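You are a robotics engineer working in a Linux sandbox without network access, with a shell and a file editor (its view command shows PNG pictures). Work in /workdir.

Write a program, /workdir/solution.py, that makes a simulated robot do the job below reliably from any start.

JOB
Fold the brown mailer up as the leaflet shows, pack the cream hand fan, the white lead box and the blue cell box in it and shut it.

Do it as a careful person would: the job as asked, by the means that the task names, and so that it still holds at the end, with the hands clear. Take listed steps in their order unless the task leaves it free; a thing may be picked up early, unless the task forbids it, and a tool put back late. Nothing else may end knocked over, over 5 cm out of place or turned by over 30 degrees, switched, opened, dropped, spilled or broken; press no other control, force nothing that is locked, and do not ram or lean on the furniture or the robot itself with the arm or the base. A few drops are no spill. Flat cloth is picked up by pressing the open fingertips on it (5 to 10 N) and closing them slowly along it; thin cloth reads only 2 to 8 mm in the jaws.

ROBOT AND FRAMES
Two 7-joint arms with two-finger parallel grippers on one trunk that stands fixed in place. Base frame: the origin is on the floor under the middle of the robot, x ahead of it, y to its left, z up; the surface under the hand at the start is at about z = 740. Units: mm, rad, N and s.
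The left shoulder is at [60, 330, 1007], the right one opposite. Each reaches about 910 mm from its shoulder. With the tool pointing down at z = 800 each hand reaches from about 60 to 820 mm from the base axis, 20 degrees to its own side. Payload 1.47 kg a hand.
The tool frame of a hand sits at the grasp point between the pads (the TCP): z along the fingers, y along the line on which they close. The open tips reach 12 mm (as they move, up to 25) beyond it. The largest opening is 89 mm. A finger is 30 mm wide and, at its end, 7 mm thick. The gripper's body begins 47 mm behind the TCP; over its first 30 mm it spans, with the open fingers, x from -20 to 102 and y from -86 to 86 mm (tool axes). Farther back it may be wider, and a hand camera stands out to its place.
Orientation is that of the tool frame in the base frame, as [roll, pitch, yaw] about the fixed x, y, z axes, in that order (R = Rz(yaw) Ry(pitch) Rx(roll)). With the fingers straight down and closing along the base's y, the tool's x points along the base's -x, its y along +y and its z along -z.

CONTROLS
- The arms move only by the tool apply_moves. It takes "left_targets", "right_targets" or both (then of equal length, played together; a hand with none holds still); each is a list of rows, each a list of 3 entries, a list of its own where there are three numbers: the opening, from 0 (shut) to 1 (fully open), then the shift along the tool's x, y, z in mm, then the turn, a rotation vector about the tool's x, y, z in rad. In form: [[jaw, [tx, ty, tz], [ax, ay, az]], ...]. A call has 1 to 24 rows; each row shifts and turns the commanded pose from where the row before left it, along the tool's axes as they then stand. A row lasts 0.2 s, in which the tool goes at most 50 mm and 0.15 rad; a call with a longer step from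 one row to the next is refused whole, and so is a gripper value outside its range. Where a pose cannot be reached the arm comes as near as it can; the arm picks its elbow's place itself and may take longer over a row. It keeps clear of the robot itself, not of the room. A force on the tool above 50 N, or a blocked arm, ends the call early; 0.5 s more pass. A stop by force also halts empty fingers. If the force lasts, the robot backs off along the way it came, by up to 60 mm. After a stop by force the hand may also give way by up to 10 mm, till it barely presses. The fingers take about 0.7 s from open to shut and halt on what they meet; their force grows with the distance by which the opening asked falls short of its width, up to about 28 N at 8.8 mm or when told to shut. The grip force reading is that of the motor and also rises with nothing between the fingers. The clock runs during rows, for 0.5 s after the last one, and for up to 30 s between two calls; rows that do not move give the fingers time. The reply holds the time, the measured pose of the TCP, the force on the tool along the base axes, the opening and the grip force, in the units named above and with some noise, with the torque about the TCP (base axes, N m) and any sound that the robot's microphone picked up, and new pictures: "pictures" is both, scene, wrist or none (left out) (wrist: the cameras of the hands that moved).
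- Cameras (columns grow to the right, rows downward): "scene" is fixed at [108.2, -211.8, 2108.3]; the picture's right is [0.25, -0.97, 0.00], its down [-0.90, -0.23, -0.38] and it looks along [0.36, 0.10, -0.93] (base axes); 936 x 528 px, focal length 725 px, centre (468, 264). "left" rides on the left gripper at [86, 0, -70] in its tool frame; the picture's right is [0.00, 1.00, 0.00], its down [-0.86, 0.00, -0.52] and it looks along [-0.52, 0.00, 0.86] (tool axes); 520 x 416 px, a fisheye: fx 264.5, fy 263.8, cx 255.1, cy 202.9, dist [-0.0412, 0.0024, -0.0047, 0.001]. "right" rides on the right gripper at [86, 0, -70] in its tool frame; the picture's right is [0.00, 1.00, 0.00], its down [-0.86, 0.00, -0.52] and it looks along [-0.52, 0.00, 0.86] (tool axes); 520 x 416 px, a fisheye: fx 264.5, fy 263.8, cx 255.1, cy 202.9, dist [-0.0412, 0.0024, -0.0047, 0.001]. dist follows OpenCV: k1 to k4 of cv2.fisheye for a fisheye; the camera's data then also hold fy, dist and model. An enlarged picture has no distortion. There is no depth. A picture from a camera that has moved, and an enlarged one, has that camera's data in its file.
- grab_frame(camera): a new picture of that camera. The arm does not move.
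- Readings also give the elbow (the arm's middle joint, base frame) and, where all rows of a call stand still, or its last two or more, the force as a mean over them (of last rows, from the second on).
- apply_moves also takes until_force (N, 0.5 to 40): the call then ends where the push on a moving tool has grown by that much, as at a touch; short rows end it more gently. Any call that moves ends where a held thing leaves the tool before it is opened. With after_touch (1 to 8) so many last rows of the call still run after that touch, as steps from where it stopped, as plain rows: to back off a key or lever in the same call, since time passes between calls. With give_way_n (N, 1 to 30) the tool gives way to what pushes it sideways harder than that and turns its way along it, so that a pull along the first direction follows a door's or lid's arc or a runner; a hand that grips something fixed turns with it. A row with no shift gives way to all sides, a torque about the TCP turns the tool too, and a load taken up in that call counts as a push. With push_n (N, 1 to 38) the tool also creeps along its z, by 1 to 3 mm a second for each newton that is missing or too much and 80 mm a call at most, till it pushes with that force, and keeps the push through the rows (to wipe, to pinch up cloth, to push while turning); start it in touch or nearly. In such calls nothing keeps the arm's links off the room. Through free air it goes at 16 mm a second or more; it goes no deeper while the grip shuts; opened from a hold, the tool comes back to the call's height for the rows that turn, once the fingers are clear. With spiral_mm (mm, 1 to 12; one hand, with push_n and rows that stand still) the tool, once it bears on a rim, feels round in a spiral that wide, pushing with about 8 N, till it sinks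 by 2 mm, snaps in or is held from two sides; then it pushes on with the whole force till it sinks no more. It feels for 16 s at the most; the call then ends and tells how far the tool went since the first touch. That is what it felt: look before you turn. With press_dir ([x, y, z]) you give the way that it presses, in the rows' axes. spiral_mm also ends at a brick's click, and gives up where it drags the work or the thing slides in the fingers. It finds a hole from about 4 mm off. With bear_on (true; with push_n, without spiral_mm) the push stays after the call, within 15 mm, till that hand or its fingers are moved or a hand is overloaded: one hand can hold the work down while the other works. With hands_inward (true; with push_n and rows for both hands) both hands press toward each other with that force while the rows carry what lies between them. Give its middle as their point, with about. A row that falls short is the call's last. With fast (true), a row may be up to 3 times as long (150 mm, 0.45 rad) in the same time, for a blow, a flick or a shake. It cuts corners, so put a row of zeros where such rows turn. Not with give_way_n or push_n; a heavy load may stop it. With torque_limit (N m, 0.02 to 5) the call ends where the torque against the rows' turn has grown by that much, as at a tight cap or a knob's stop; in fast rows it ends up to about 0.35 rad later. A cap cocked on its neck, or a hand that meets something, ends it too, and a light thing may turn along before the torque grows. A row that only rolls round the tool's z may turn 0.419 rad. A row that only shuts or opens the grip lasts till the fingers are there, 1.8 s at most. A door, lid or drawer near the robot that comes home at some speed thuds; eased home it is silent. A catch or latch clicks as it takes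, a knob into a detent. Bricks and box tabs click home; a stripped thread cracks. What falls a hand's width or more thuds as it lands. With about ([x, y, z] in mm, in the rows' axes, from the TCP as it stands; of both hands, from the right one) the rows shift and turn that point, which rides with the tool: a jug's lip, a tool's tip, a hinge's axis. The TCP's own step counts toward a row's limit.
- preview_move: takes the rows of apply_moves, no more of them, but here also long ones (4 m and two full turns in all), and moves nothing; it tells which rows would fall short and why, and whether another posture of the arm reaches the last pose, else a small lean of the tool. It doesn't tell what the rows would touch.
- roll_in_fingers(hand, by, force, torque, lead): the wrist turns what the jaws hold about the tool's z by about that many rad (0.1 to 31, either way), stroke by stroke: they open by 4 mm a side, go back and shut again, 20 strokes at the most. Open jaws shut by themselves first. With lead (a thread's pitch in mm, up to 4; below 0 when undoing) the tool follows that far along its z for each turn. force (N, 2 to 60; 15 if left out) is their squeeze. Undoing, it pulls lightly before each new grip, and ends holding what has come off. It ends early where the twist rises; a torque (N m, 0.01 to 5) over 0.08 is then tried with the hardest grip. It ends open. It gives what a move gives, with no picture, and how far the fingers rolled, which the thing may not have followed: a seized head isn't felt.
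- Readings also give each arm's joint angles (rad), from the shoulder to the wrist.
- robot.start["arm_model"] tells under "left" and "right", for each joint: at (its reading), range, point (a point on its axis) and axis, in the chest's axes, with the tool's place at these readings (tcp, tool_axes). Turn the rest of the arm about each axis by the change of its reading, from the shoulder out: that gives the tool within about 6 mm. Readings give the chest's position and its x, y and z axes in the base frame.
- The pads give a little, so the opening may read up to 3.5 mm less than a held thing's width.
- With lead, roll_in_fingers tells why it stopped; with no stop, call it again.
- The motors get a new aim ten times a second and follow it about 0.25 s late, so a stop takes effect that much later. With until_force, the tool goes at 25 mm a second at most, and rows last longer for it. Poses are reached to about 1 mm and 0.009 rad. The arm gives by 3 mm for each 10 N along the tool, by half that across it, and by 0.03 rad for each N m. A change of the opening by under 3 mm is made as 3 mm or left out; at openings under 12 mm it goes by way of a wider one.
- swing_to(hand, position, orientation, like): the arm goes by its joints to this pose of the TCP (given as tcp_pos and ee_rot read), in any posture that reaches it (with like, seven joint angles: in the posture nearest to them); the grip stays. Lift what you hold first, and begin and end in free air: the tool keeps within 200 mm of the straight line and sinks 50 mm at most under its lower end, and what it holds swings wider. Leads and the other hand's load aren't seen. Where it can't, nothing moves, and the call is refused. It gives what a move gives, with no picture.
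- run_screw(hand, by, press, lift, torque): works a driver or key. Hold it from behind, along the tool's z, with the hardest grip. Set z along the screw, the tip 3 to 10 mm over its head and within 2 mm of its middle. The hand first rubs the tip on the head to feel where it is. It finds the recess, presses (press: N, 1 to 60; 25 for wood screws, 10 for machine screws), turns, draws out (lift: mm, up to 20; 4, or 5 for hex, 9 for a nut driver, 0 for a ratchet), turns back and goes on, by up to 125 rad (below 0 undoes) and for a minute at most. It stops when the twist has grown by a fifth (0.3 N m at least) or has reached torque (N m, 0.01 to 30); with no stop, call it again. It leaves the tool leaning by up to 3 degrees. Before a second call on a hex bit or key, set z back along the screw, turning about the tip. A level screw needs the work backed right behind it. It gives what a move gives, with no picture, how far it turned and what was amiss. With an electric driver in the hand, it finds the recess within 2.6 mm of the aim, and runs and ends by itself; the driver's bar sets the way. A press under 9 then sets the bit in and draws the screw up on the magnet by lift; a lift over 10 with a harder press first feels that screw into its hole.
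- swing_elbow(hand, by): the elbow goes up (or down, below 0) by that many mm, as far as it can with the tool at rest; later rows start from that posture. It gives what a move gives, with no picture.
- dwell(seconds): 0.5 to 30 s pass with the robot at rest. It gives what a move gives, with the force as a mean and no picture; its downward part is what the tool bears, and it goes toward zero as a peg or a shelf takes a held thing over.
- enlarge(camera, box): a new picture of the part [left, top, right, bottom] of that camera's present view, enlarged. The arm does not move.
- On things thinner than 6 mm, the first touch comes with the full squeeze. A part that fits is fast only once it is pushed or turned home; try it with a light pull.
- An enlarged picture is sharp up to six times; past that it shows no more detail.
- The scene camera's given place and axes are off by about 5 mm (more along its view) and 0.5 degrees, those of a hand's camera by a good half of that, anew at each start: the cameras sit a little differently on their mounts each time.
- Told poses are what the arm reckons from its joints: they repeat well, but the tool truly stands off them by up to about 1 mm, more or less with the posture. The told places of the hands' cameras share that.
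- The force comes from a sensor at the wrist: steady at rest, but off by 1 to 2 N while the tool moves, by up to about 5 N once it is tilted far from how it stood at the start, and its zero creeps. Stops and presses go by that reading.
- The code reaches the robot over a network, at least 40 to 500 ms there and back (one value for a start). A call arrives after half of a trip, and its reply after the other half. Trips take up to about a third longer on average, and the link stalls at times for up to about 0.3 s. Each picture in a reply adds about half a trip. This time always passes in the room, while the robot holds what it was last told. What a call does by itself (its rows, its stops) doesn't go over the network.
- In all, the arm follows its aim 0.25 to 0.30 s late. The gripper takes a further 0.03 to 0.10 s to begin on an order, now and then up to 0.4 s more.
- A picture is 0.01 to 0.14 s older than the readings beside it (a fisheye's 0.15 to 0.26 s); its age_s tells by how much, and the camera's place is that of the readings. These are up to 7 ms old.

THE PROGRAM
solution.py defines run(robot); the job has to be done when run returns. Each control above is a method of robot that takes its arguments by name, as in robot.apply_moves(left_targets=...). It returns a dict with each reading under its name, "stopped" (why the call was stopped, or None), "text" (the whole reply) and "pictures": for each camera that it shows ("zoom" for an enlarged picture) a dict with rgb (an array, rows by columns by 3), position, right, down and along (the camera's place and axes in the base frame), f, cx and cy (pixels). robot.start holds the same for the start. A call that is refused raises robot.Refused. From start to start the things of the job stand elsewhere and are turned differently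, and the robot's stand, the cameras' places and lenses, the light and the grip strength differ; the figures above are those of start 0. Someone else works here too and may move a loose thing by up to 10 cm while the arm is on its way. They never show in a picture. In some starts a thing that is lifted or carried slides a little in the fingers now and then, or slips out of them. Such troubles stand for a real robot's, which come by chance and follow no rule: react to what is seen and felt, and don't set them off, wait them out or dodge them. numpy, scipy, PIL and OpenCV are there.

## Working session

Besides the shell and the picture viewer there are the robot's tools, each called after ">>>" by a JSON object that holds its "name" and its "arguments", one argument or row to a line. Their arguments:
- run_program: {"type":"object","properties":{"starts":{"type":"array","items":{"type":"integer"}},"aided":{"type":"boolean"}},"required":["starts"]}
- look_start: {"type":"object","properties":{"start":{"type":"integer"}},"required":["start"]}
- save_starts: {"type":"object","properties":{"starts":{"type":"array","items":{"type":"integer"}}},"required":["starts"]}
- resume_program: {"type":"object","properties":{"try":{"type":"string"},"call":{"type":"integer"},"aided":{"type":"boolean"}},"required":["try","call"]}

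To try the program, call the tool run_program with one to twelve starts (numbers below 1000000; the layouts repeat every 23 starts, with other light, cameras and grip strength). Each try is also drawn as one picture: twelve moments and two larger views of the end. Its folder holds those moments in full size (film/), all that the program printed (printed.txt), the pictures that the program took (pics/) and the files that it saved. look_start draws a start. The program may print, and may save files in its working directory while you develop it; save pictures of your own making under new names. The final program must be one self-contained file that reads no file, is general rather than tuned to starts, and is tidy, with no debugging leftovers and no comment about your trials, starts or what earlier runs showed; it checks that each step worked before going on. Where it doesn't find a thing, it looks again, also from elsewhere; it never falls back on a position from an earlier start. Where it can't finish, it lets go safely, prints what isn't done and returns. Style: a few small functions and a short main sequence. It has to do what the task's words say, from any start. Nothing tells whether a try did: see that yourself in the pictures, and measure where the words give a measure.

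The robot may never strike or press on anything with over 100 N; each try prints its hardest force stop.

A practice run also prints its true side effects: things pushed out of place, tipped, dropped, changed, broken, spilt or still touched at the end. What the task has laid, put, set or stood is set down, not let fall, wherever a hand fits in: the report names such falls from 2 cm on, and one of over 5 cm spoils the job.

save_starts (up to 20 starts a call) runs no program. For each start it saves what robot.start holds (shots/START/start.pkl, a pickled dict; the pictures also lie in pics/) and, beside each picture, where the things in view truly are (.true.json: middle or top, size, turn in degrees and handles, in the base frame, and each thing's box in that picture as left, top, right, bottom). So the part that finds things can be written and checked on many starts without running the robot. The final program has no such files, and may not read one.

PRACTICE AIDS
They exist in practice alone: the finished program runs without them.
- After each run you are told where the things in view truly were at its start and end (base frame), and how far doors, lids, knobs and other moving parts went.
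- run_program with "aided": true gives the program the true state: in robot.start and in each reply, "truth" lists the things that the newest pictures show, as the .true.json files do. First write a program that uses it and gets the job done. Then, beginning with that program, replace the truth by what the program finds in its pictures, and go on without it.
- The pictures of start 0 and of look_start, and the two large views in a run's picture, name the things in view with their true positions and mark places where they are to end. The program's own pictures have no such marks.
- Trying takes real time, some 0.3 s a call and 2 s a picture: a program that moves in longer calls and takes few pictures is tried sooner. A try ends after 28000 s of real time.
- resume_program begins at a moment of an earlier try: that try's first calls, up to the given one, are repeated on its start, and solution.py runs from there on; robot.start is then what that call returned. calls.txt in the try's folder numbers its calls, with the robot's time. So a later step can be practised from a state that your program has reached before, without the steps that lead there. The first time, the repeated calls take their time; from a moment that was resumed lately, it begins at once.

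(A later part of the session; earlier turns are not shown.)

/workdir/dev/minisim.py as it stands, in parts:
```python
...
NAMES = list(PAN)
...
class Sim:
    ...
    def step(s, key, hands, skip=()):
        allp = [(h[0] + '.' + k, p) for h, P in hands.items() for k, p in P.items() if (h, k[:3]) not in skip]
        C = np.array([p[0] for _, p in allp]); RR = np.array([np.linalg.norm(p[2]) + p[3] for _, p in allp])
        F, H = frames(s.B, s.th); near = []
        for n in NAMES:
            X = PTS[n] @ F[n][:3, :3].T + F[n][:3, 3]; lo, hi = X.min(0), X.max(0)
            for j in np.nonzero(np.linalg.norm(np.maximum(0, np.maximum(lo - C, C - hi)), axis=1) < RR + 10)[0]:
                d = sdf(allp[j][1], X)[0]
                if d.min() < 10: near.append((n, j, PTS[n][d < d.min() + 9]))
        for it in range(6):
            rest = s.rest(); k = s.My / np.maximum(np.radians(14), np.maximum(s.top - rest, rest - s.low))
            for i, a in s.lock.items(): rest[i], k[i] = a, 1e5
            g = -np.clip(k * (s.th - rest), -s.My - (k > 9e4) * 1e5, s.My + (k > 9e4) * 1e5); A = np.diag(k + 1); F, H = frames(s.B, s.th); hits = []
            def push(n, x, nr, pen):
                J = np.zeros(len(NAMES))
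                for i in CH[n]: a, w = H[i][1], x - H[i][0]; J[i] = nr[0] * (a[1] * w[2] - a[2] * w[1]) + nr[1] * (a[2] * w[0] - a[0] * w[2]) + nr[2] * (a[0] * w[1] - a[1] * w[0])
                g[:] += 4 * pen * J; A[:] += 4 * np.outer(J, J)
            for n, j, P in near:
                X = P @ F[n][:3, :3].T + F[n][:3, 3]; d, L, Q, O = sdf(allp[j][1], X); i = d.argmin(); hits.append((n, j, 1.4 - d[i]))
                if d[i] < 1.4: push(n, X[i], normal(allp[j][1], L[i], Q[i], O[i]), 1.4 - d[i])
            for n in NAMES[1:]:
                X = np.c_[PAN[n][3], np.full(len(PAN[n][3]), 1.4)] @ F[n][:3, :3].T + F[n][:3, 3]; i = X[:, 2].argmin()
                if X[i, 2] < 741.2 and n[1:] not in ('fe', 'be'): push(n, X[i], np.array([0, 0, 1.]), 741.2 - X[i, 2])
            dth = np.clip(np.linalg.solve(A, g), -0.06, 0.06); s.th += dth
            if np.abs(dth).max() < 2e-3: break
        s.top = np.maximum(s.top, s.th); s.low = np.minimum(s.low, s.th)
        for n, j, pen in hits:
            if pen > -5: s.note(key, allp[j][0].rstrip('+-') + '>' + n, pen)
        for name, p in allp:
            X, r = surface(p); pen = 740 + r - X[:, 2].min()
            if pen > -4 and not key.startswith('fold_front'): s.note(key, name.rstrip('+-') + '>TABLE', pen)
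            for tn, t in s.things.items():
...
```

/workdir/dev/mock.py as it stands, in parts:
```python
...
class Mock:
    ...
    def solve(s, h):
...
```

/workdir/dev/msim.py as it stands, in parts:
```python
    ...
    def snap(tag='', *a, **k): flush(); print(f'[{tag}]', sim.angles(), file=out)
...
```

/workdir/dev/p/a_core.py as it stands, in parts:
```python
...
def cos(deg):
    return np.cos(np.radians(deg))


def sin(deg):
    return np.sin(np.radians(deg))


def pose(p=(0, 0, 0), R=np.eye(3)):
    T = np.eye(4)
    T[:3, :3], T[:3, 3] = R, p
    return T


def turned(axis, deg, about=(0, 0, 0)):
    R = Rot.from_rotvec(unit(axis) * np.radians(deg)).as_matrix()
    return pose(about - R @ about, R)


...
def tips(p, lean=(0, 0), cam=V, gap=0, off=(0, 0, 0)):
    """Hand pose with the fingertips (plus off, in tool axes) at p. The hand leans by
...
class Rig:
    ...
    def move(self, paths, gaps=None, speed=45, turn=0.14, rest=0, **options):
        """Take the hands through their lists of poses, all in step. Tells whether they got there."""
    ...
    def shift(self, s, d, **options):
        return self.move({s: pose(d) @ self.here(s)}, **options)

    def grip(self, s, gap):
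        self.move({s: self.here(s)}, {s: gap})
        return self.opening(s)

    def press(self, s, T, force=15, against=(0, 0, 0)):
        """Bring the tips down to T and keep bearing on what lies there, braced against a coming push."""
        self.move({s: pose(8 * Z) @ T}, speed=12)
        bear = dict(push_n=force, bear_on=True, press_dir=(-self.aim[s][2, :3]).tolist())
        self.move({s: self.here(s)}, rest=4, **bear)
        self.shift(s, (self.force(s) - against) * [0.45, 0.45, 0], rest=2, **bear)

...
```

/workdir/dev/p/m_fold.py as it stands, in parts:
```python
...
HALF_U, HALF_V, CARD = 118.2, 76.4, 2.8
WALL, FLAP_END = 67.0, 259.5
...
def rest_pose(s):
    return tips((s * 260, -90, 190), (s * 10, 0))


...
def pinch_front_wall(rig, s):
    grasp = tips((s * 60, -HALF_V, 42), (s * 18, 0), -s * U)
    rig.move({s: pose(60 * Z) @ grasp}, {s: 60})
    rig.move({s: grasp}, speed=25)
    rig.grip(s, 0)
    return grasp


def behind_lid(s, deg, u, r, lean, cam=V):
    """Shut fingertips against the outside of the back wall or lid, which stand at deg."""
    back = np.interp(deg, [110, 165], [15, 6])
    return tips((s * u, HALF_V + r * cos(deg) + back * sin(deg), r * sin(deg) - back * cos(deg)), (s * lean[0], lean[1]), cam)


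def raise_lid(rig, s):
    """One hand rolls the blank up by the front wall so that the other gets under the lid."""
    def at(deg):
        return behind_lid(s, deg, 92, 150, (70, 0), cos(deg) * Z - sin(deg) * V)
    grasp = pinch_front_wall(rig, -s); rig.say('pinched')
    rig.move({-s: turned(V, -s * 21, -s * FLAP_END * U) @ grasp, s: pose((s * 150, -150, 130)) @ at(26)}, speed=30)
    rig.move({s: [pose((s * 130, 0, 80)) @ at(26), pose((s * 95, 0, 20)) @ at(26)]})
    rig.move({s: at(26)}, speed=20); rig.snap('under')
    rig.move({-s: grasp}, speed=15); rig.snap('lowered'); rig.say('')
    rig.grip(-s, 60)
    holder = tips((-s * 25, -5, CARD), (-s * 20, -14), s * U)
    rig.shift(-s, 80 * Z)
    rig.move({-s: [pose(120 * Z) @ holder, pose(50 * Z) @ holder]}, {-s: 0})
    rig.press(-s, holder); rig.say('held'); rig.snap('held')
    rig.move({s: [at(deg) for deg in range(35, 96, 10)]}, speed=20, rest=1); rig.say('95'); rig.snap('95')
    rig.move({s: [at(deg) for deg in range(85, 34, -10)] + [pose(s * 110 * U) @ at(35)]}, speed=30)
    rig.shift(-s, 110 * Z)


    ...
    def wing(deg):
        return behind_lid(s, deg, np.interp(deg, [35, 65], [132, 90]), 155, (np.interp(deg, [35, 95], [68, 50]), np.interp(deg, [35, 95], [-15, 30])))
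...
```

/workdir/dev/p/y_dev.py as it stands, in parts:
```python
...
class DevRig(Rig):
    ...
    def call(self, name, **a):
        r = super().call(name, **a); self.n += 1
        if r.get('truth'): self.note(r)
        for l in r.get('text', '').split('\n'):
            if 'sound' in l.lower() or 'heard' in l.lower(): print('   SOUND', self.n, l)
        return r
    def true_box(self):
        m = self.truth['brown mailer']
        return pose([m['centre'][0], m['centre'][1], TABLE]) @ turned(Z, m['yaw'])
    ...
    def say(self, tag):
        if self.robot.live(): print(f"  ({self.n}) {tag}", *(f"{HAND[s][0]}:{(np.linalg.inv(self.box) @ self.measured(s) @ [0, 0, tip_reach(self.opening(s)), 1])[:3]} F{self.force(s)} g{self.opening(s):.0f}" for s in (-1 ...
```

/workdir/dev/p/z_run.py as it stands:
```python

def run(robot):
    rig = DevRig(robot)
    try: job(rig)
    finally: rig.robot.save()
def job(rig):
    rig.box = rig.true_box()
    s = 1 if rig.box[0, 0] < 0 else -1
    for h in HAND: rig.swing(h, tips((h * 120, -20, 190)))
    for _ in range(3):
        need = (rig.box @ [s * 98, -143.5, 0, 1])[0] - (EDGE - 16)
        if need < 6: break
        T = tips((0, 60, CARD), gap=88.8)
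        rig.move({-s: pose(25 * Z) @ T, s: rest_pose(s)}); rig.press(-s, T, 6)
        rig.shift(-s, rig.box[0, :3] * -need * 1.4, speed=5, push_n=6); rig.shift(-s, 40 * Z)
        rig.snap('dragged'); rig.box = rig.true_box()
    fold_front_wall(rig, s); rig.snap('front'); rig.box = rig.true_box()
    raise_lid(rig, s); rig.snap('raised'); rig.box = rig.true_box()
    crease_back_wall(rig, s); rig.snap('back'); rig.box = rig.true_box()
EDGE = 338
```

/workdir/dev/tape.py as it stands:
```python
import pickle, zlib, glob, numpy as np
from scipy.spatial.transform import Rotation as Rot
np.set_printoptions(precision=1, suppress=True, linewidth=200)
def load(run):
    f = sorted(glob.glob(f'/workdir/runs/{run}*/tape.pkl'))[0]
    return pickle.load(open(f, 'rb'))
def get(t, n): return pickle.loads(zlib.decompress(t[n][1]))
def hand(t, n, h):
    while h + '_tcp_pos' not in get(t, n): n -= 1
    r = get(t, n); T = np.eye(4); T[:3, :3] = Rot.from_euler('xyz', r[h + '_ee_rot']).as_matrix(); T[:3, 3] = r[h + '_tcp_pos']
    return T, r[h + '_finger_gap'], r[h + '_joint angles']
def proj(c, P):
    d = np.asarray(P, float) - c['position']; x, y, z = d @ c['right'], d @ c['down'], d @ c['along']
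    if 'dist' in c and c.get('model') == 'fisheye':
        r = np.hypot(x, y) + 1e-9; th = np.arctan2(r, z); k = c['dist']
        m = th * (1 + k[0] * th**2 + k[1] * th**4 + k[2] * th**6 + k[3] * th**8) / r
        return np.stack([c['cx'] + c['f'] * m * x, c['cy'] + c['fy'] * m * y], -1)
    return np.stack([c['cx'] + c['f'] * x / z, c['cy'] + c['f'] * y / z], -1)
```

```bash
cd /workdir; cat > dev/jv.py <<'E'
import sys; sys.path.insert(0, '/workdir/dev')
from tape import *; from lib0 import fk
np.set_printoptions(precision=2)
t = load(sys.argv[1]); h = sys.argv[2]; last = None
for n in range(len(t)):
    r = get(t, n)
    if h + '_tcp_pos' not in r: continue
    T, g, q = hand(t, n, h)
    if last is None or np.abs(np.array(q) - last).max() > 0.12: print(n, t[n][0][:5], np.array(q), T[:3, 3].round().astype(int), T[:3, 2], np.round(r[h + '_elbow']).astype(int)); last = np.array(q)
E
python3 dev/jv.py 025 left; python3 dev/jv.py 025 right; python3 - <<'E'
import json, glob, numpy as np
for n in range(23):
    tr = {}
    for f in glob.glob(f'/workdir/shots/{n}/pics/*.true.json'):
        for v in json.load(open(f)).values():
            if isinstance(v, list): tr.update({x['name']: x for x in v})
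    print(n, *[f"{k.split()[-2][:4]} {tr[k]['centre'][0]:.0f},{tr[k]['centre'][1]:.0f},{tr[k]['yaw']:.0f};" for k in ('brown mailer', 'cream hand fan', 'white lead box', 'blue cell box') if k in tr])
E
```

```text
0 start [ 0.66 -0.36 -0.27  2.15 -0.1   1.34 -2.71] [ 415  205 1050] [ 0.  0. -1.] [  24  376 1299]
2 swing [-0.42 -0.17  0.8   2.21  0.14  1.06  0.67] [452 157 954] [-0.  0. -1.] [  62  290 1302]
3 apply [-0.3  -0.8   0.35  2.71  0.46  1.17  0.15] [335 266 954] [ 0.07 -0.17 -0.98] [-102  261 1247]
10 apply [-0.26 -0.78  1.41  2.73  0.69  0.64  0.89] [296  80 832] [ 0.35  0.13 -0.93] [-120  228 1221]
14 apply [-0.71 -0.65  1.99  2.72  0.85  0.27  0.88] [296  79 742] [ 0.35  0.13 -0.93] [ -57  167 1227]
15 apply [-0.56 -0.66  1.7   2.72  0.75  0.41  0.84] [319  89 784] [ 0.35  0.13 -0.93] [ -68  187 1235]
16 apply [-1.02 -0.56  1.84  2.62  0.67  0.29  0.63] [411 122 790] [ 0.35  0.13 -0.93] [  15  159 1247]
18 apply [-0.35 -0.77  1.31  2.68  0.64  0.66  0.78] [338  95 862] [ 0.35  0.13 -0.93] [-105  215 1227]
24 apply [-0.11 -0.16 -0.41  2.6   1.29  1.22 -0.89] [459 322 948] [ 0.47 -0.8  -0.37] [  58  351 1304]
25 apply [-0.09  0.59 -0.28  2.04  1.63  1.28 -1.06] [618 321 818] [ 0.47 -0.8  -0.37] [ 263  363 1222]
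38 apply [ 0.13  0.25 -0.3   2.07  1.04  1.25 -0.5 ] [547 234 914] [ 0.04 -0.78 -0.63] [ 181  330 1279]
40 apply [ 0.01  0.56 -0.26  2.    1.65  1.18 -0.97] [642 271 837] [ 0.45 -0.8  -0.4 ] [ 258  341 1229]
46 apply [ 0.45  0.59 -0.24  1.66  0.88  1.09 -0.  ] [605  65 853] [-0.12 -0.57 -0.81] [ 251  252 1222]
48 apply [ 0.59  0.56 -0.24  1.82  0.85  0.86  0.1 ] [570  41 808] [-0.08 -0.46 -0.88] [ 233  230 1228]
52 apply [-0.02  0.3  -0.38  2.04  1.03  1.34 -0.65] [548 335 905] [ 0.13 -0.78 -0.61] [ 192  353 1273]
53 apply [ 0.02 -0.84  0.09  2.78  0.24  1.12  0.35] [318 269 952] [ 0.08 -0.16 -0.99] [-123  329 1242]
0 start [ 1.39 -0.59 -0.82  2.16 -0.43  1.43 -2.41] [ 412 -210 1044] [-0. -0. -1.] [  73 -469 1270]
1 swing [ 0.47  0.26  0.04  1.75 -0.01  1.13  0.14] [539 -67 955] [ 0. -0. -1.] [ 172 -271 1276]
3 apply [ 0.62  0.83  0.07  1.36 -0.06  0.95  0.34] [571  74 781] [ 0. -0. -1.] [ 263 -180 1165]
7 apply [ 0.65  0.79  0.07  1.53 -0.07  0.82  0.37] [539  73 755] [ 0.  0. -1.] [ 253 -180 1176]
10 apply [0.34 0.6  0.27 1.8  0.24 0.71 0.02] [526  33 793] [-0.11  0.29 -0.95] [ 251 -247 1220]
19 apply [0.32 0.47 0.28 1.78 0.24 0.85 0.06] [523  32 863] [-0.11  0.29 -0.95] [ 224 -259 1245]
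21 apply [-0.02  0.2   0.57  2.21  0.3   0.73 -1.6 ] [443 -40 853] [-0.12  0.28 -0.95] [ 163 -303 1285]
22 apply [ 0.01  0.35  0.55  2.25  0.25  0.56 -1.6 ] [443 -41 794] [-0.12  0.28 -0.95] [ 201 -301 1267]
24 apply [-0.34  0.27  0.68  2.21  0.68  0.88 -2.07] [456 -73 858] [-0.23  0.58 -0.78] [ 182 -338 1278]
28 apply [ 0.01  0.35  0.55  2.25  0.25  0.56 -1.59] [444 -40 794] [-0.12  0.29 -0.95] [ 201 -301 1268]
31 apply [-0.03  0.16  0.58  2.2   0.3   0.79 -1.59] [444 -40 873] [-0.12  0.28 -0.95] [ 151 -304 1289]
32 apply [ 0.09  0.45  0.54  2.17  0.18  0.29 -1.58] [497  16 802] [ 0.09  0.38 -0.92] [ 226 -288 1251]
41 apply [0.13 0.52 0.15 1.96 0.45 0.78 0.33] [ 545 -124  775] [-0.15  0.35 -0.92] [ 248 -297 1236]
53 apply [0.12 0.34 0.13 1.95 0.42 0.92 0.4 ] [ 552 -137  864] [-0.1   0.35 -0.93] [ 203 -306 1267]
0 brow 495,-150,-64; hand 517,300,-126; lead 481,-487,-179; cell 610,-476,-173;
1 brow 350,66,-97; hand 414,423,-58; lead 612,-282,-119; cell 356,-295,-147;
2 brow 479,-7,-65; hand 599,348,-94; lead 365,-250,-66; cell 475,-414,-85;
3 brow 428,-12,-78; hand 591,342,-105; lead 666,-202,45; cell 502,-318,-153;
4 brow 452,93,-78; hand 442,408,-61; lead 655,-174,-120; cell 485,-258,-162;
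5 brow 514,52,-69; hand 646,377,-78; lead 451,-251,117; cell 658,-346,-169;
6 brow 530,-21,-84; hand 668,297,-102; lead 662,-371,111; cell 692,-220,-122;
7 brow 495,70,-87; hand 539,416,-115; lead 433,-248,146; cell 538,-222,-4;
8 brow 519,-93,-119; hand 526,274,-70; lead 515,-429,-136; cell 635,-452,-173;
9 brow 416,52,-85; hand 602,395,-81; lead 567,-196,-133; cell 682,-169,-70;
10 brow 378,1,-82; hand 364,380,-123; lead 549,-243,-88; cell 289,-343,120;
11 brow 477,-23,-93; hand 625,345,-114; lead 497,-381,171; cell 651,-290,18;
12 brow 484,29,-114; hand 530,337,-97; lead 371,-357,51; cell 511,-378,177;
13 brow 508,-63,-86; hand 608,305,-69; lead 643,-390,-64; cell 718,-297,-61;
14 brow 525,75,-99; hand 598,381,-110; lead 481,-382,59; cell 460,-279,-57;
15 brow 504,82,-60; hand 625,415,-80; lead 623,-355,81; cell 631,-221,114;
16 brow 440,95,-102; hand 562,361,-107; lead 523,-210,-137; cell 418,-308,-57;
17 brow 493,33,-98; hand 606,447,-129; lead 469,-301,133; cell 625,-226,153;
18 brow 424,477,-25; hand 313,741,-75; lead 576,190,52; cell 709,331,60;
19 brow 505,-117,-77; hand 553,300,-57; lead 466,-455,144; cell 762,-303,-65;
20 brow 421,-23,-101; hand 519,374,-126; lead 361,-387,-10; cell 617,-298,-32;
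21 brow 450,19,-84; hand 582,312,-103; lead 530,-434,23; cell 555,-294,134;
22 brow 473,145,-72; hand 453,448,-65; lead 426,-208,-107; cell 635,-188,-41;
```

View /workdir/dev/orthos.png

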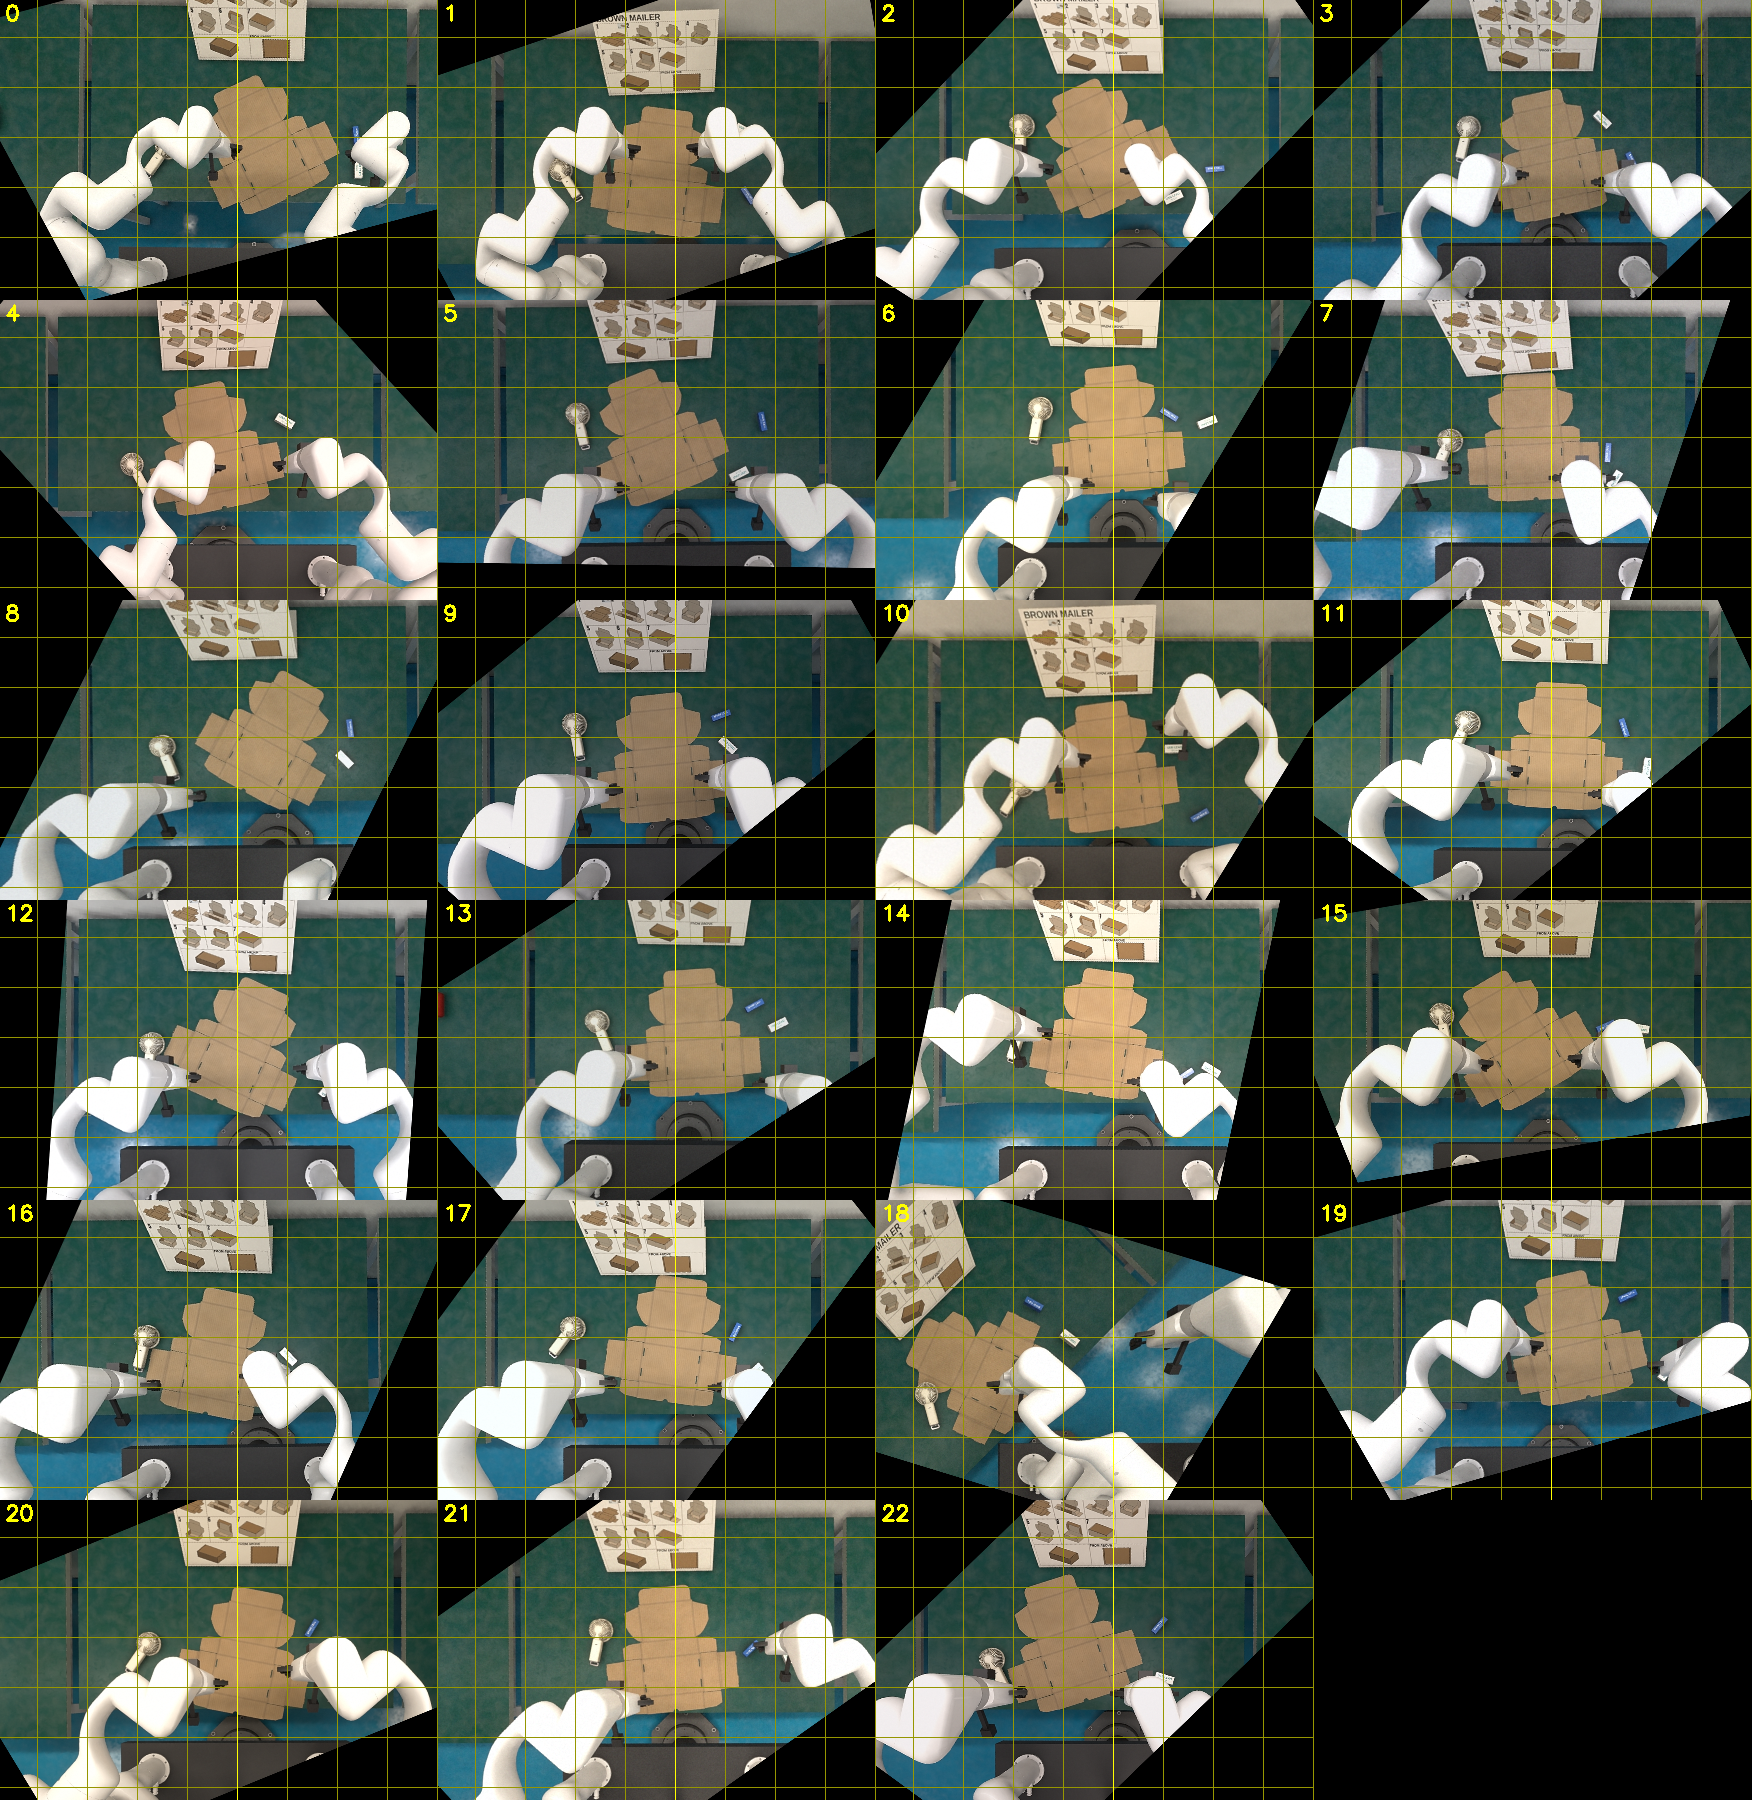

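```bash
cd /workdir; python3 - <<'E'
p='dev/minisim.py'; s=open(p).read()
s=s.replace("for it in range(6):","for it in range(4):")
s=s.replace("g[:] += 4 * pen * J; A[:] += 4 * np.outer(J, J)","cons.append((J, pen))")
s=s.replace("hits = []\n","hits = []; cons = []\n")
s=s.replace("if d[i] < 1.4: push(","if d[i] < 9: push(")
s=s.replace("if X[i, 2] < 741.2 and","if X[i, 2] < 750 and")
s=s.replace("dth = np.clip(np.linalg.solve(A, g), -0.06, 0.06); s.th += dth","""Js = np.array([c[0] for c in cons]).reshape(-1, len(g)); pens = np.array([c[1] for c in cons]); dth = np.zeros(len(g))
            g *= min(1, 0.025 / (np.abs(g / np.diag(A)).max() + 1e-9)); act = pens > 0
            for _ in range(8):
                dth = np.linalg.solve(A + 6 * Js[act].T @ Js[act], g + 6 * Js[act].T @ pens[act]); new = pens - Js @ dth > 0
                if (new == act).all(): break
                act = new
            dth *= min(1, 0.15 / (np.abs(dth).max() + 1e-9)); s.th += dth""")
open(p,'w').write(s)
p='dev/p/m_fold.py'; s=open(p).read()
i=s.index("def raise_lid")
s=s[:i]+'''def under_wing(s, deg):
    return behind_lid(s, deg, np.interp(deg, [55, 90], [130, 95]), 155, (np.interp(deg, [35, 95], [68, 50]), np.interp(deg, [35, 95], [-20, 30])))


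def raise_lid(rig, s):
    """One hand rolls the blank up by the front wall so that the other gets under the lid's wing."""
    grasp, under = pinch_front_wall(rig, -s), under_wing(s, 32); rig.say('pinched')
    rig.move({-s: turned(V, -s * 21, -s * FLAP_END * U) @ grasp, s: pose((s * 110, -90, 130)) @ under}, speed=30)
    rig.move({s: [pose((s * 90, 0, 60)) @ under, pose((s * 60, 0, 6)) @ under]})
    rig.move({s: under}, speed=20); rig.snap('under')
    rig.move({-s: grasp}, speed=15); rig.snap('lowered'); rig.say('')
    rig.grip(-s, 60)
    holder = tips((-s * 25, -5, CARD), (-s * 20, -14), s * U)
    rig.shift(-s, 80 * Z)
    rig.move({-s: [pose(120 * Z) @ holder, pose(50 * Z) @ holder]}, {-s: 0})
    rig.press(-s, holder); rig.say('held'); rig.snap('held')
    rig.move({s: [under_wing(s, deg) for deg in range(35, 96, 10)]}, speed=20, rest=1); rig.say('95'); rig.snap('95')
    rig.move({s: [under_wing(s, deg) for deg in range(85, 34, -10)]}, speed=30)
    rig.shift(-s, 110 * Z)


def crease_back_wall(rig, s):
    holder = tips((-s * 170, -10, CARD), (-s * 25, 0), -s * U + V * 0.6)
    rig.move({-s: [pose((-s * 20, 0, 100)) @ holder, pose(20 * Z) @ holder]})
    rig.press(-s, holder, 20, -3 * V); rig.snap('moved')
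    over = [behind_lid(s, 97, 30, 120, (38, 32)), behind_lid(s, 100, -30, 80, (30, 26))]
    over += [behind_lid(s, deg, -40, 54, (22, np.interp(deg, [104, 140], [22, 0]))) for deg in range(106, 171, 8)]
    rig.move({s: [under_wing(s, deg) for deg in range(45, 96, 10)]}, speed=20); rig.say('95'); rig.snap('95')
    rig.move({s: over[:3]}, speed=20); rig.say('106'); rig.snap('106')
    rig.move({s: over[3:7]}, speed=12, rest=2); rig.say('138'); rig.snap('138')
    rig.move({s: over[7:]}, speed=12, rest=2); rig.say('over'); rig.snap('over')
    rig.move({s: over[-2:1:-2] + [behind_lid(s, 75, 0, 70, (25, 32)), behind_lid(s, 70, 200, 130, (35, 25))]}, speed=30); rig.snap('off')
    rig.move({s: [tips((s * 280, 80, 190), (s * 22, 10)), rest_pose(s)], -s: pose((-s * 30, 0, 100)) @ holder})
'''
open(p,'w').write(s)
E
dev/rp 023 20; python3 dev/msim.py 5 'raise_lid(rig, s); crease_back_wall(rig, s)' 'fw=74' q; python3 dev/mock.py 0 1 8 13 15
```

```text
REPLAY = ('023_start5', 20)
   pinch_front_wall:163 r.fing>fw:0.6
   raise_lid:180 r.fing>fw:0.4
   raise_lid:181 r.fing>fw:0.4
   raise_lid:182 r.fing>fw:0.4
[under] fw=90
   raise_lid:183 r.fing>fw:0.4 l.fing>llw:0.3 l.link>llw:0.1
[lowered] fw=90 bw=23 lid=8 llw=30
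   raise_lid:184 l.link>llw:0.0 l.fing>llw:0.0 r.fing>fw:-1.0
   raise_lid:186 l.link>llw:0.0 l.fing>llw:0.0
   raise_lid:187 l.link>llw:0.0 l.fing>llw:0.0
   raise_lid:188 l.link>llw:0.0 l.fing>llw:0.0
[held] fw=74 bw=23 lid=8 llw=30
   raise_lid:189 l.link>llw:0.1 l.fing>llw:0.0
[95] fw=74 bw=87 lid=14 llw=17
   raise_lid:190 l.link>llw:0.2 l.knuck>llw:-0.1
[moved] fw=74 bw=44 lid=4 llw=16
   crease_back_wall:200 l.link>llw:0.3 l.knuck>llw:-0.0
[95] fw=74 bw=88 lid=12 llw=16
[106] fw=74 bw=105 lid=7 llw=16
   crease_back_wall:202 r.block>rlw:0.0
[138] fw=74 bw=140 lid=-11 llw=16 rlw=-16
   crease_back_wall:203 r.block>rlw:0.0
[over] fw=74 bw=170 lid=-7 llw=16 rlw=-14
   crease_back_wall:204 r.block>rlw:0.0
[off] fw=74 bw=131 lid=4 llw=16 rlw=-4
   crease_back_wall:205 r.block>rlw:0.0
[end] fw=74 bw=90 llw=16 rlw=-8
start 5 s=-1 61s {}
0 [495.0, -150.0] -64.0 77s 51 calls {'crease_back_wall:201 l J1': 2, 'crease_back_wall:202 l J1': 6, 'crease_back_wall:203 l J1': 6, 'crease_back_wall:204 l J1': 8}
1 [350.0, 66.0] -97.0 77s 51 calls {'raise_lid:180 r J4': 2}
8 [519.0, -93.0] -119.0 77s 51 calls {}
13 [508.0, -63.0] -86.0 77s 51 calls {'crease_back_wall:204 l straight': 3, 'crease_back_wall:204 l reach': 1}
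15 [504.0, 82.0] -60.0 77s 51 calls {}
```

```bash
cd /workdir; sed -i 's/holder = tips((-s \* 170, -10, CARD), (-s \* 25, 0), -s \* U + V \* 0.6)/holder = tips((-s * 166, -10, CARD + 7), (-s * 36, 0), -s * U + V)/; s/holder = tips((-s \* 25, -5, CARD), /holder = tips((-s * 25, -5, CARD + 4), /' dev/p/m_fold.py; sed -i 's/pose(8 \* Z) @ T}, speed=12/pose(4 * Z) @ T}, speed=12/' dev/p/a_core.py; dev/rp 023 20; python3 dev/msim.py 5 'raise_lid(rig, s); crease_back_wall(rig, s)' 'fw=74' q | tail -12
```

```text
REPLAY = ('023_start5', 20)
   raise_lid:189 l.link>llw:0.1 l.fing>llw:0.0
[95] fw=74 bw=87 lid=14 llw=17
   raise_lid:190 l.link>llw:0.2 l.knuck>llw:-0.1
[moved] fw=74 bw=44 lid=4 llw=16
   crease_back_wall:200 l.link>llw:0.3 l.knuck>llw:-0.0
[95] fw=74 bw=88 lid=12 llw=16
[106] fw=74 bw=105 lid=7 llw=16
[138] fw=74 bw=140 lid=5 llw=16
[over] fw=74 bw=170 lid=4 llw=14
[off] fw=74 bw=90 lid=4 llw=16
[end] fw=74 bw=90 lid=4 llw=16
start 5 s=-1 61s {}
```

>>> {"name": "resume_program", "arguments": {
  "try": "023_start5",
  "call": 20,
  "aided": true
}}

```text
start 5: the program ran to its end; ended at 90 s after 38 calls; force stops 0; side effects: none; picture: runs/026_start5/film.png
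truly, at the start (base frame, mm): brown mailer middle [514.0, 52.0, 741.0], turned -69.0 degrees; cream hand fan middle [646.0, 377.0, 761.0], turned -78.0 degrees; brown mailer inside top [518.0, 54.0, 743.0], turned -69.0 degrees; white lead box middle [451.0, -251.0, 750.0], turned 117.0 degrees; blue cell box middle [658.0, -346.0, 751.0], turned -169.0 degrees; brown mailer left wall top middle [445.0, 229.0, 741.0], turned to 0.0 degrees (shut 90.0, open 0.0); brown mailer left outer wall middle [458.0, 194.0, 741.0], turned to 0.0 degrees (shut 90.0, open 0.0); brown mailer left inner wall middle [432.0, 263.0, 741.0], turned to 0.0 degrees (shut 90.0, open 0.0); brown mailer left front ear middle [358.0, 152.0, 741.0], turned to -0.0 degrees (shut 90.0, open 0.0); brown mailer right front ear middle [467.0, -127.0, 741.0], turned to -0.0 degrees (shut 90.0, open 0.0); brown mailer left back ear middle [561.0, 232.0, 741.0], turned to 0.0 degrees (shut 90.0, open 0.0); brown mailer right wall top middle [583.0, -125.0, 741.0], turned to 0.0 degrees (shut 90.0, open 0.0); brown mailer right inner wall middle [596.0, -159.0, 741.0], turned to 0.0 degrees (shut 90.0, open 0.0); brown mailer right outer wall middle [569.0, -90.0, 741.0], turned to 0.0 degrees (shut 90.0, open 0.0); brown mailer front wall middle [411.0, 12.0, 741.0], turned to 0.0 degrees (shut 90.0, open 0.0); brown mailer back wall middle [617.0, 92.0, 741.0], turned to -0.0 degrees (shut 90.0, open 0.0)
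truly, at the end (base frame, mm): brown mailer middle [494.0, 47.0, 741.0], turned -72.0 degrees; cream hand fan middle [646.0, 377.0, 761.0], turned -78.0 degrees; brown mailer inside top [498.0, 49.0, 743.0], turned -72.0 degrees; white lead box middle [451.0, -251.0, 750.0], turned 117.0 degrees; blue cell box middle [658.0, -346.0, 751.0], turned -169.0 degrees; brown mailer right inner wall middle [565.0, -168.0, 743.0], turned to 1.1 degrees (shut 90.0, open 0.0); brown mailer right wall top middle [553.0, -133.0, 742.0], turned to 1.2 degrees (shut 90.0, open 0.0); brown mailer right front ear middle [457.0, -122.0, 772.0], turned to -3.8 degrees (shut 90.0, open 0.0); brown mailer right outer wall middle [542.0, -98.0, 741.0], turned to -0.0 degrees (shut 90.0, open 0.0); brown mailer right back ear middle [627.0, -67.0, 772.0], turned to -7.6 degrees (shut 90.0, open 0.0); brown mailer right lid wing middle [647.0, -42.0, 881.0], turned to 1.2 degrees (shut 90.0, open 0.0); brown mailer left front ear middle [363.0, 162.0, 772.0], turned to -5.7 degrees (shut 90.0, open 0.0); brown mailer left inner wall middle [424.0, 263.0, 742.0], turned to 0.0 degrees (shut 90.0, open 0.0); brown mailer front wall middle [412.0, 20.0, 774.0], turned to 73.0 degrees (shut 90.0, open 0.0); brown mailer left wall top middle [435.0, 228.0, 742.0], turned to 0.0 degrees (shut 90.0, open 0.0); brown mailer back wall middle [576.0, 74.0, 774.0], turned to 73.3 degrees (shut 90.0, open 0.0)
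truly, parts that move: brown mailer left wall top turns from 90 (shut) to 0 (open) degrees: 0 at the start, 0 to 0 on the way, 0 at the end; brown mailer left outer wall turns from 90 (shut) to 0 (open) degrees: 0 at the start, -0.2 to 0.1 on the way, 0.1 at the end; brown mailer left inner wall turns from 90 (shut) to 0 (open) degrees: 0 at the start, 0 to 0 on the way, 0 at the end; brown mailer left front ear turns from 90 (shut) to 0 (open) degrees: -0 at the start, -5.8 to -0 on the way, -5.7 at the end; brown mailer right front ear turns from 90 (shut) to 0 (open) degrees: -0 at the start, -5.8 to -0 on the way, -3.8 at the end; brown mailer left back ear turns from 90 (shut) to 0 (open) degrees: 0 at the start, -18.9 to 0 on the way, -7.5 at the end; brown mailer right wall top turns from 90 (shut) to 0 (open) degrees: 0 at the start, 0 to 2.2 on the way, 1.2 at the end; brown mailer right inner wall turns from 90 (shut) to 0 (open) degrees: 0 at the start, 0 to 2 on the way, 1.1 at the end
[20] front t=34 d=(-0,2,0) -1deg t0 fw=74 lfe=-6 rfe=-6
  (23) pinched l:[ -94.5 -124.3   98.2] F[0.  0.1 0.1] g0 r:[ 61.6 -81.9  30.2] F[-0.6  0.5  0.6] g3
[27] under t=48 d=(19,-6,85) 0deg t22 bw=1 fw=84 rbe=1 rfe=-6 riw=2 row=5 rwt=2
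[29] lowered t=50 d=(2,-7,23) -1deg t16 bw=2 fw=106 llw=6 rbe=1 rfe=-6 riw=1 row=1 rwt=1
  (29)  l:[-129.5  214.9   69.4] F[-0.9 -1.1  0. ] g0 r:[ 61.5 -81.   30.8] F[1.2 0.6 2.6] g3
  (35) held l:[-128.8  214.7   68.9] F[-0.8 -0.9 -1.5] g0 r:[27.1 -6.4  7.3] F[ 0.6  0.6 15.6] g0
[36] held t=58 d=(2,-3,0) -2deg t0 bw=24 fw=73 llw=24 l=8 rbe=1 rfe=-4 row=1 rwt=1
  (37) 95 l:[-94.3  76.9 156.7] F[-0.1  0.6  1.3] g0 r:[27.5 -6.   7.4] F[ 0.5  0.8 15.6] g0
[38] 95 t=61 d=(2,-2,0) -2deg t0 bw=92 fw=73 llw=10 l=8 rbe=1 rfe=-4 rlw=1 row=1 rwt=1
[41] raised t=65 d=(3,-3,1) -2deg t0 bw=36 fw=73 lfe=-6 llw=10 rbe=1 rfe=-4 rwt=1
[46] moved t=73 d=(-0,0,0) 0deg t0 bw=36 fw=73 llw=10 rbe=1 rfe=-4 riw=1 rwt=1
  (47) 95 l:[-95.1  76.7 156. ] F[-1.1  0.2  1. ] g0 r:[167.  -13.4   8.7] F[ 0.7 -4.4 19.9] g0
[48] 95 t=76 d=(1,2,4) 0deg t2 bw=94 llw=10 l=5 rbe=-1 rfe=-4 riw=1 rlw=1 row=2 rwt=2
  (49) 106 l:[41.5 75.8 58. ] F[-0.7  1.8  2.4] g0 r:[167.  -13.3   8.7] F[ 0.4 -3.4 18.9] g0
[50] 106 t=79 d=(1,2,0) 0deg t0 bw=106 fw=73 llw=10 l=1 rbe=-1 rfe=-4 riw=1 rlw=1 rwt=2
  (51) 138 l:[41.  45.6 46.8] F[0.2 4.9 2.5] g0 r:[166.8 -13.3   8.7] F[ 0.2 -3.4 19.2] g0
[52] 138 t=81 d=(0,1,0) 0deg t0 bw=137 fw=73 llw=10 l=1 rbe=-3 rfe=-4 riw=1 rlw=1 rwt=2
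  (53) over l:[40.8 38.9 39.1] F[-7.7  8.8 30.6] g0 r:[166.9 -13.3   8.7] F[ 0.2 -4.4 20.8] g0
[54] over t=83 d=(0,1,0) 0deg t0 bw=146 fw=73 lbe=-19 llw=10 l=1 rbe=-19 rfe=-4 riw=1 rlw=1 rwt=2
[56] off t=87 d=(0,1,0) 0deg t0 fw=73 lbe=-8 llw=10 rbe=-8 rfe=-4 riw=1 rlw=1 rwt=2
[58] back t=90 d=(1,-0,0) 0deg t0 bw=73 fw=73 lfe=-6 rbe=-8 rfe=-4 riw=1 rlw=1 rwt=1
```

```bash
cd /workdir; python3 - <<'E'
p='dev/minisim.py'; s=open(p).read()
s=s.replace("            Js = np.array(","""            for i, n in enumerate(NAMES):
                lim = np.radians(91 if n[1:] == 'ow' else 145)
                if s.th[i] > lim - 0.2: cons.append((-50 * np.eye(len(g))[i], 50 * (s.th[i] - lim)))
            Js = np.array(""")
open(p,'w').write(s)
p='dev/p/m_fold.py'; s=open(p).read()
s=s.replace("""    holder = tips((-s * 166, -10, CARD + 7), (-s * 36, 0), -s * U + V)
    rig.move({-s: [pose((-s * 20, 0, 100)) @ holder, pose(20 * Z) @ holder]})
    rig.press(-s, holder, 20, -3 * V); rig.snap('moved')
""","""    hold_side_flap(rig, -s); rig.snap('moved')
""")
s=s.replace("def crease_back_wall","""def hold_side_flap(rig, s):
    holder = tips((s * 166, -10, CARD + 7), (s * 36, 0), s * U + V)
    rig.move({s: [pose((s * 20, 0, 100)) @ holder, pose(20 * Z) @ holder]})
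    rig.press(s, holder, 20, -3 * V)


def crease_back_wall""")
i=s.index("    rig.move({s: over[7:]}")
s=s[:i]+'''    rig.move({s: over[7:]}, speed=12, rest=2); rig.say('over'); rig.snap('over')
    for _ in range(3): rig.call('dwell', seconds=4); rig.say('dwell')
    rig.move({s: over[-2:1:-2] + [behind_lid(s, 65, 0, 70, (25, 45)), behind_lid(s, 55, 215, 90, (40, 25))]}, speed=30); rig.snap('off')


def fold_ears(rig, s):
    """Walk the shut fingertips round each ear's hinge until it lies close to its wall."""
    def at(end, deg, r=50):
        up, inward = np.array([0, end * cos(76), sin(76)]), np.array([0, -end * sin(76), cos(76)])
        along, outside = s * U * cos(deg) + inward * sin(deg), s * U * sin(deg) - inward * cos(deg)
        corner = np.array([s * 115, end * HALF_V, 0]) + up * 34 + along * r + outside * 8
        return tips(corner, (s * 34, 0), s * U, off=(-np.interp(deg, [0, 40], [0, 10]), 0, 0))
    for end in (1, -1):
        rig.move({s: [pose((s * 50, 0, 70)) @ at(end, -30), at(end, -30)]})
        rig.move({s: [at(end, deg) for deg in range(-10, 156, 15)]}, speed=15, rest=1); rig.say('ear'); rig.snap('ear')
        rig.move({s: [at(end, 125), at(end, 95), at(end, 65), pose((s * 50, 0, 70)) @ at(end, 60)]}); rig.snap('back')
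'''
open(p,'w').write(s)
p='dev/p/z_run.py'; s=open(p).read()
s=s.replace("crease_back_wall(rig, s); rig.snap('back'); rig.box = rig.true_box()","""crease_back_wall(rig, s)
    fold_ears(rig, s); rig.shift(-s, (-s * 30, 0, 110)); hold_side_flap(rig, s)
    fold_ears(rig, -s); rig.shift(s, (s * 30, 0, 110)); rig.snap('ears')""")
open(p,'w').write(s)
E
dev/rp 026 54; python3 dev/msim.py 5 'rig.swing(s, behind_lid(s, 55, 215, 90, (40, 25))); fold_ears(rig, s)' 'fw=74 bw=73 llw=10'
```

```text
REPLAY = ('026_start5', 54)
   fold_ears:220 l.fing>lbe:0.1 l.block>llw:-0.0 l.link>lbe:-4.9
   fold_ears:221 l.block>llw:1.5 l.pad>lbe:0.5 l.fing>lbe:0.1 l.body>llw:0.1 l.link>llw:0.0 l.knuck>llw:-0.0 l.body2>llw:-0.4
[ear] fw=74 bw=55 lid=-5 lbe=143 llw=67
   fold_ears:222 l.pad>lbe:0.1 l.body>llw:-0.8 l.knuck>llw:-1.3 l.link>llw:-2.1
[back] fw=74 bw=73 lbe=75 llw=41
   fold_ears:221 l.pad>lfe:4.5 l.fing>lfe:0.1
[ear] fw=79 bw=73 lfe=147 lbe=75 llw=41
   fold_ears:222 l.pad>lfe:1.4
[back] fw=74 bw=73 lfe=77 lbe=75 llw=41
[end] fw=74 bw=73 lfe=77 lbe=75 llw=41
start 5 s=-1 30s {'fold_ears:220 l J4': 1}
```

```bash
cd /workdir; python3 - <<'E'
p='dev/p/m_fold.py'; s=open(p).read()
s=s.replace("return tips(corner, (s * 34, 0), s * U, off=(-np.interp(deg, [0, 40], [0, 10]), 0, 0))","""lean = (s * 36, np.interp(deg, [0, 60], [-8, -20])) if end > 0 else (s * 25, 0)
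        T = tips(corner, lean, s * U + V * 0.8)
        return pose(outside * (np.abs(outside @ T[:3, :2]) @ [13, 5])) @ T""").replace("+ along * r + outside * 8","+ along * r + outside * 3")
s=s.replace("range(-10, 156, 15)","range(-5, 146, 15)")
open(p,'w').write(s)
E
dev/rp 026 54; python3 dev/msim.py 5 'rig.swing(s, behind_lid(s, 55, 215, 90, (40, 25))); fold_ears(rig, s)' 'fw=74 bw=73 llw=10'
```

```text
REPLAY = ('026_start5', 54)
   fold_ears:222 l.link>lbe:-0.3 l.inner>lbe:-2.6 l.fing>lbe:-3.1
   fold_ears:223 l.block>llw:0.5 l.pad>lbe:0.5 l.link>llw:0.4 l.knuck>llw:0.3 l.inner>llw:0.1 l.fing>lbe:0.0 l.body>llw:0.0
[ear] fw=74 bw=69 lbe=138 llw=90
   fold_ears:224 l.pad>lbe:0.3 l.body>llw:-2.2 l.knuck>llw:-4.7
[back] fw=74 bw=73 lbe=73 llw=56
   fold_ears:222 l.link>lfe:-4.6
   fold_ears:223 l.pad>lfe:3.0 l.fing>lfe:0.9 l.link>lfe:-4.4
[ear] fw=74 bw=73 lfe=143 lbe=73 llw=56
   fold_ears:224 l.pad>lfe:0.1
[back] fw=74 bw=73 lfe=76 lbe=73 llw=56
[end] fw=74 bw=73 lfe=76 lbe=73 llw=56
start 5 s=-1 30s {}
```

```bash
cd /workdir; python3 - <<'E'
p='dev/p/m_fold.py'; s=open(p).read()
i=s.index("def fold_ears")
s=s[:i]+'''def fold_ears(rig, s):
    """Walk the shut fingertips round each ear's hinge until it lies close to its wall."""
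    def at(end, deg):
        up, inward = np.array([0, end * cos(76), sin(76)]), np.array([0, -end * sin(76), cos(76)])
        along, outside = s * U * cos(deg) + inward * sin(deg), s * U * sin(deg) - inward * cos(deg)
        T = tips(np.array([s * 115, end * HALF_V, 0]) + up * 36 + along * np.interp(deg, [0, 90], [64, 50]), (s * 38, -4), s * U)
        return pose(outside * (3 + np.abs(outside @ T[:3, :2]) @ [13, 5])) @ T
    for end in (1, -1):
        start = pose(end * 32 * V) @ at(end, 0)
        rig.move({s: [pose((s * 60, 0, 70)) @ start, start]})
        rig.move({s: [at(end, deg) for deg in range(0, 151, 15)]}, speed=15, rest=1); rig.say('ear'); rig.snap('ear')
        rig.move({s: [at(end, 125), at(end, 95), at(end, 65), pose((s * 50, 0, 70)) @ at(end, 60)]}); rig.snap('back')
'''
open(p,'w').write(s)
E
dev/rp 026 54; python3 dev/msim.py 5 'rig.swing(s, behind_lid(s, 55, 215, 90, (40, 25))); fold_ears(rig, s)' 'fw=74 bw=73 llw=10'
```

```text
REPLAY = ('026_start5', 54)
   fold_ears:222 l.pad>lbe:0.9 l.body>llw:-1.0 l.knuck>llw:-1.3 l.link>llw:-1.6
[ear] fw=74 bw=67 lbe=144 llw=8
   fold_ears:223 l.pad>lbe:0.2
[back] fw=74 bw=73 lbe=76 llw=10
   fold_ears:222 l.pad>lfe:0.1 l.pad>fw:0.0
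[ear] fw=133 bw=73 lfe=20 lbe=76 llw=10
   fold_ears:223 l.pad>fw:0.0 l.pad>lfe:0.0
[back] fw=74 bw=73 lfe=15 lbe=76 llw=10
[end] fw=74 bw=73 lfe=15 lbe=76 llw=10
start 5 s=-1 30s {'fold_ears:221 l J4': 4, 'fold_ears:222 l J4': 2}
```

```bash
cd /workdir; python3 - <<'E'
p='dev/p/m_fold.py'; s=open(p).read()
s=s.replace("T = tips(np.array([s * 115, end * HALF_V, 0]) + up * 36 + along * np.interp(deg, [0, 90], [64, 50]), (s * 38, -4), s * U)",
"""r, lean = (np.interp(deg, [0, 90], [63, 50]), (s * 38, -4)) if end > 0 else (52, (s * 15, 0))
        T = tips(np.array([s * 115, end * HALF_V, 0]) + up * 29 + along * r, lean, s * U)""")
open(p,'w').write(s)
E
dev/rp 026 54; python3 dev/msim.py 5 'rig.swing(s, behind_lid(s, 55, 215, 90, (40, 25))); fold_ears(rig, s)' 'fw=74 bw=73 llw=10'
```

```text
REPLAY = ('026_start5', 54)
   fold_ears:223 l.pad>lbe:0.7 l.body>llw:-0.2 l.knuck>llw:-0.3 l.link>llw:-0.6 l.block>llw:-0.9 l.fing>lbe:-3.0
[ear] fw=74 bw=68 lbe=145 llw=8
   fold_ears:224 l.pad>lbe:0.0
[back] fw=74 bw=73 lbe=76 llw=10
   fold_ears:223 l.pad>lfe:0.5 l.fing>lfe:0.1 l.link>lfe:-3.2
[ear] fw=65 bw=73 lfe=145 lbe=76 llw=10
   fold_ears:224 l.pad>lfe:0.2
[back] fw=74 bw=73 lfe=76 lbe=76 llw=10
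[end] fw=74 bw=73 lfe=76 lbe=76 llw=10
start 5 s=-1 31s {}
```

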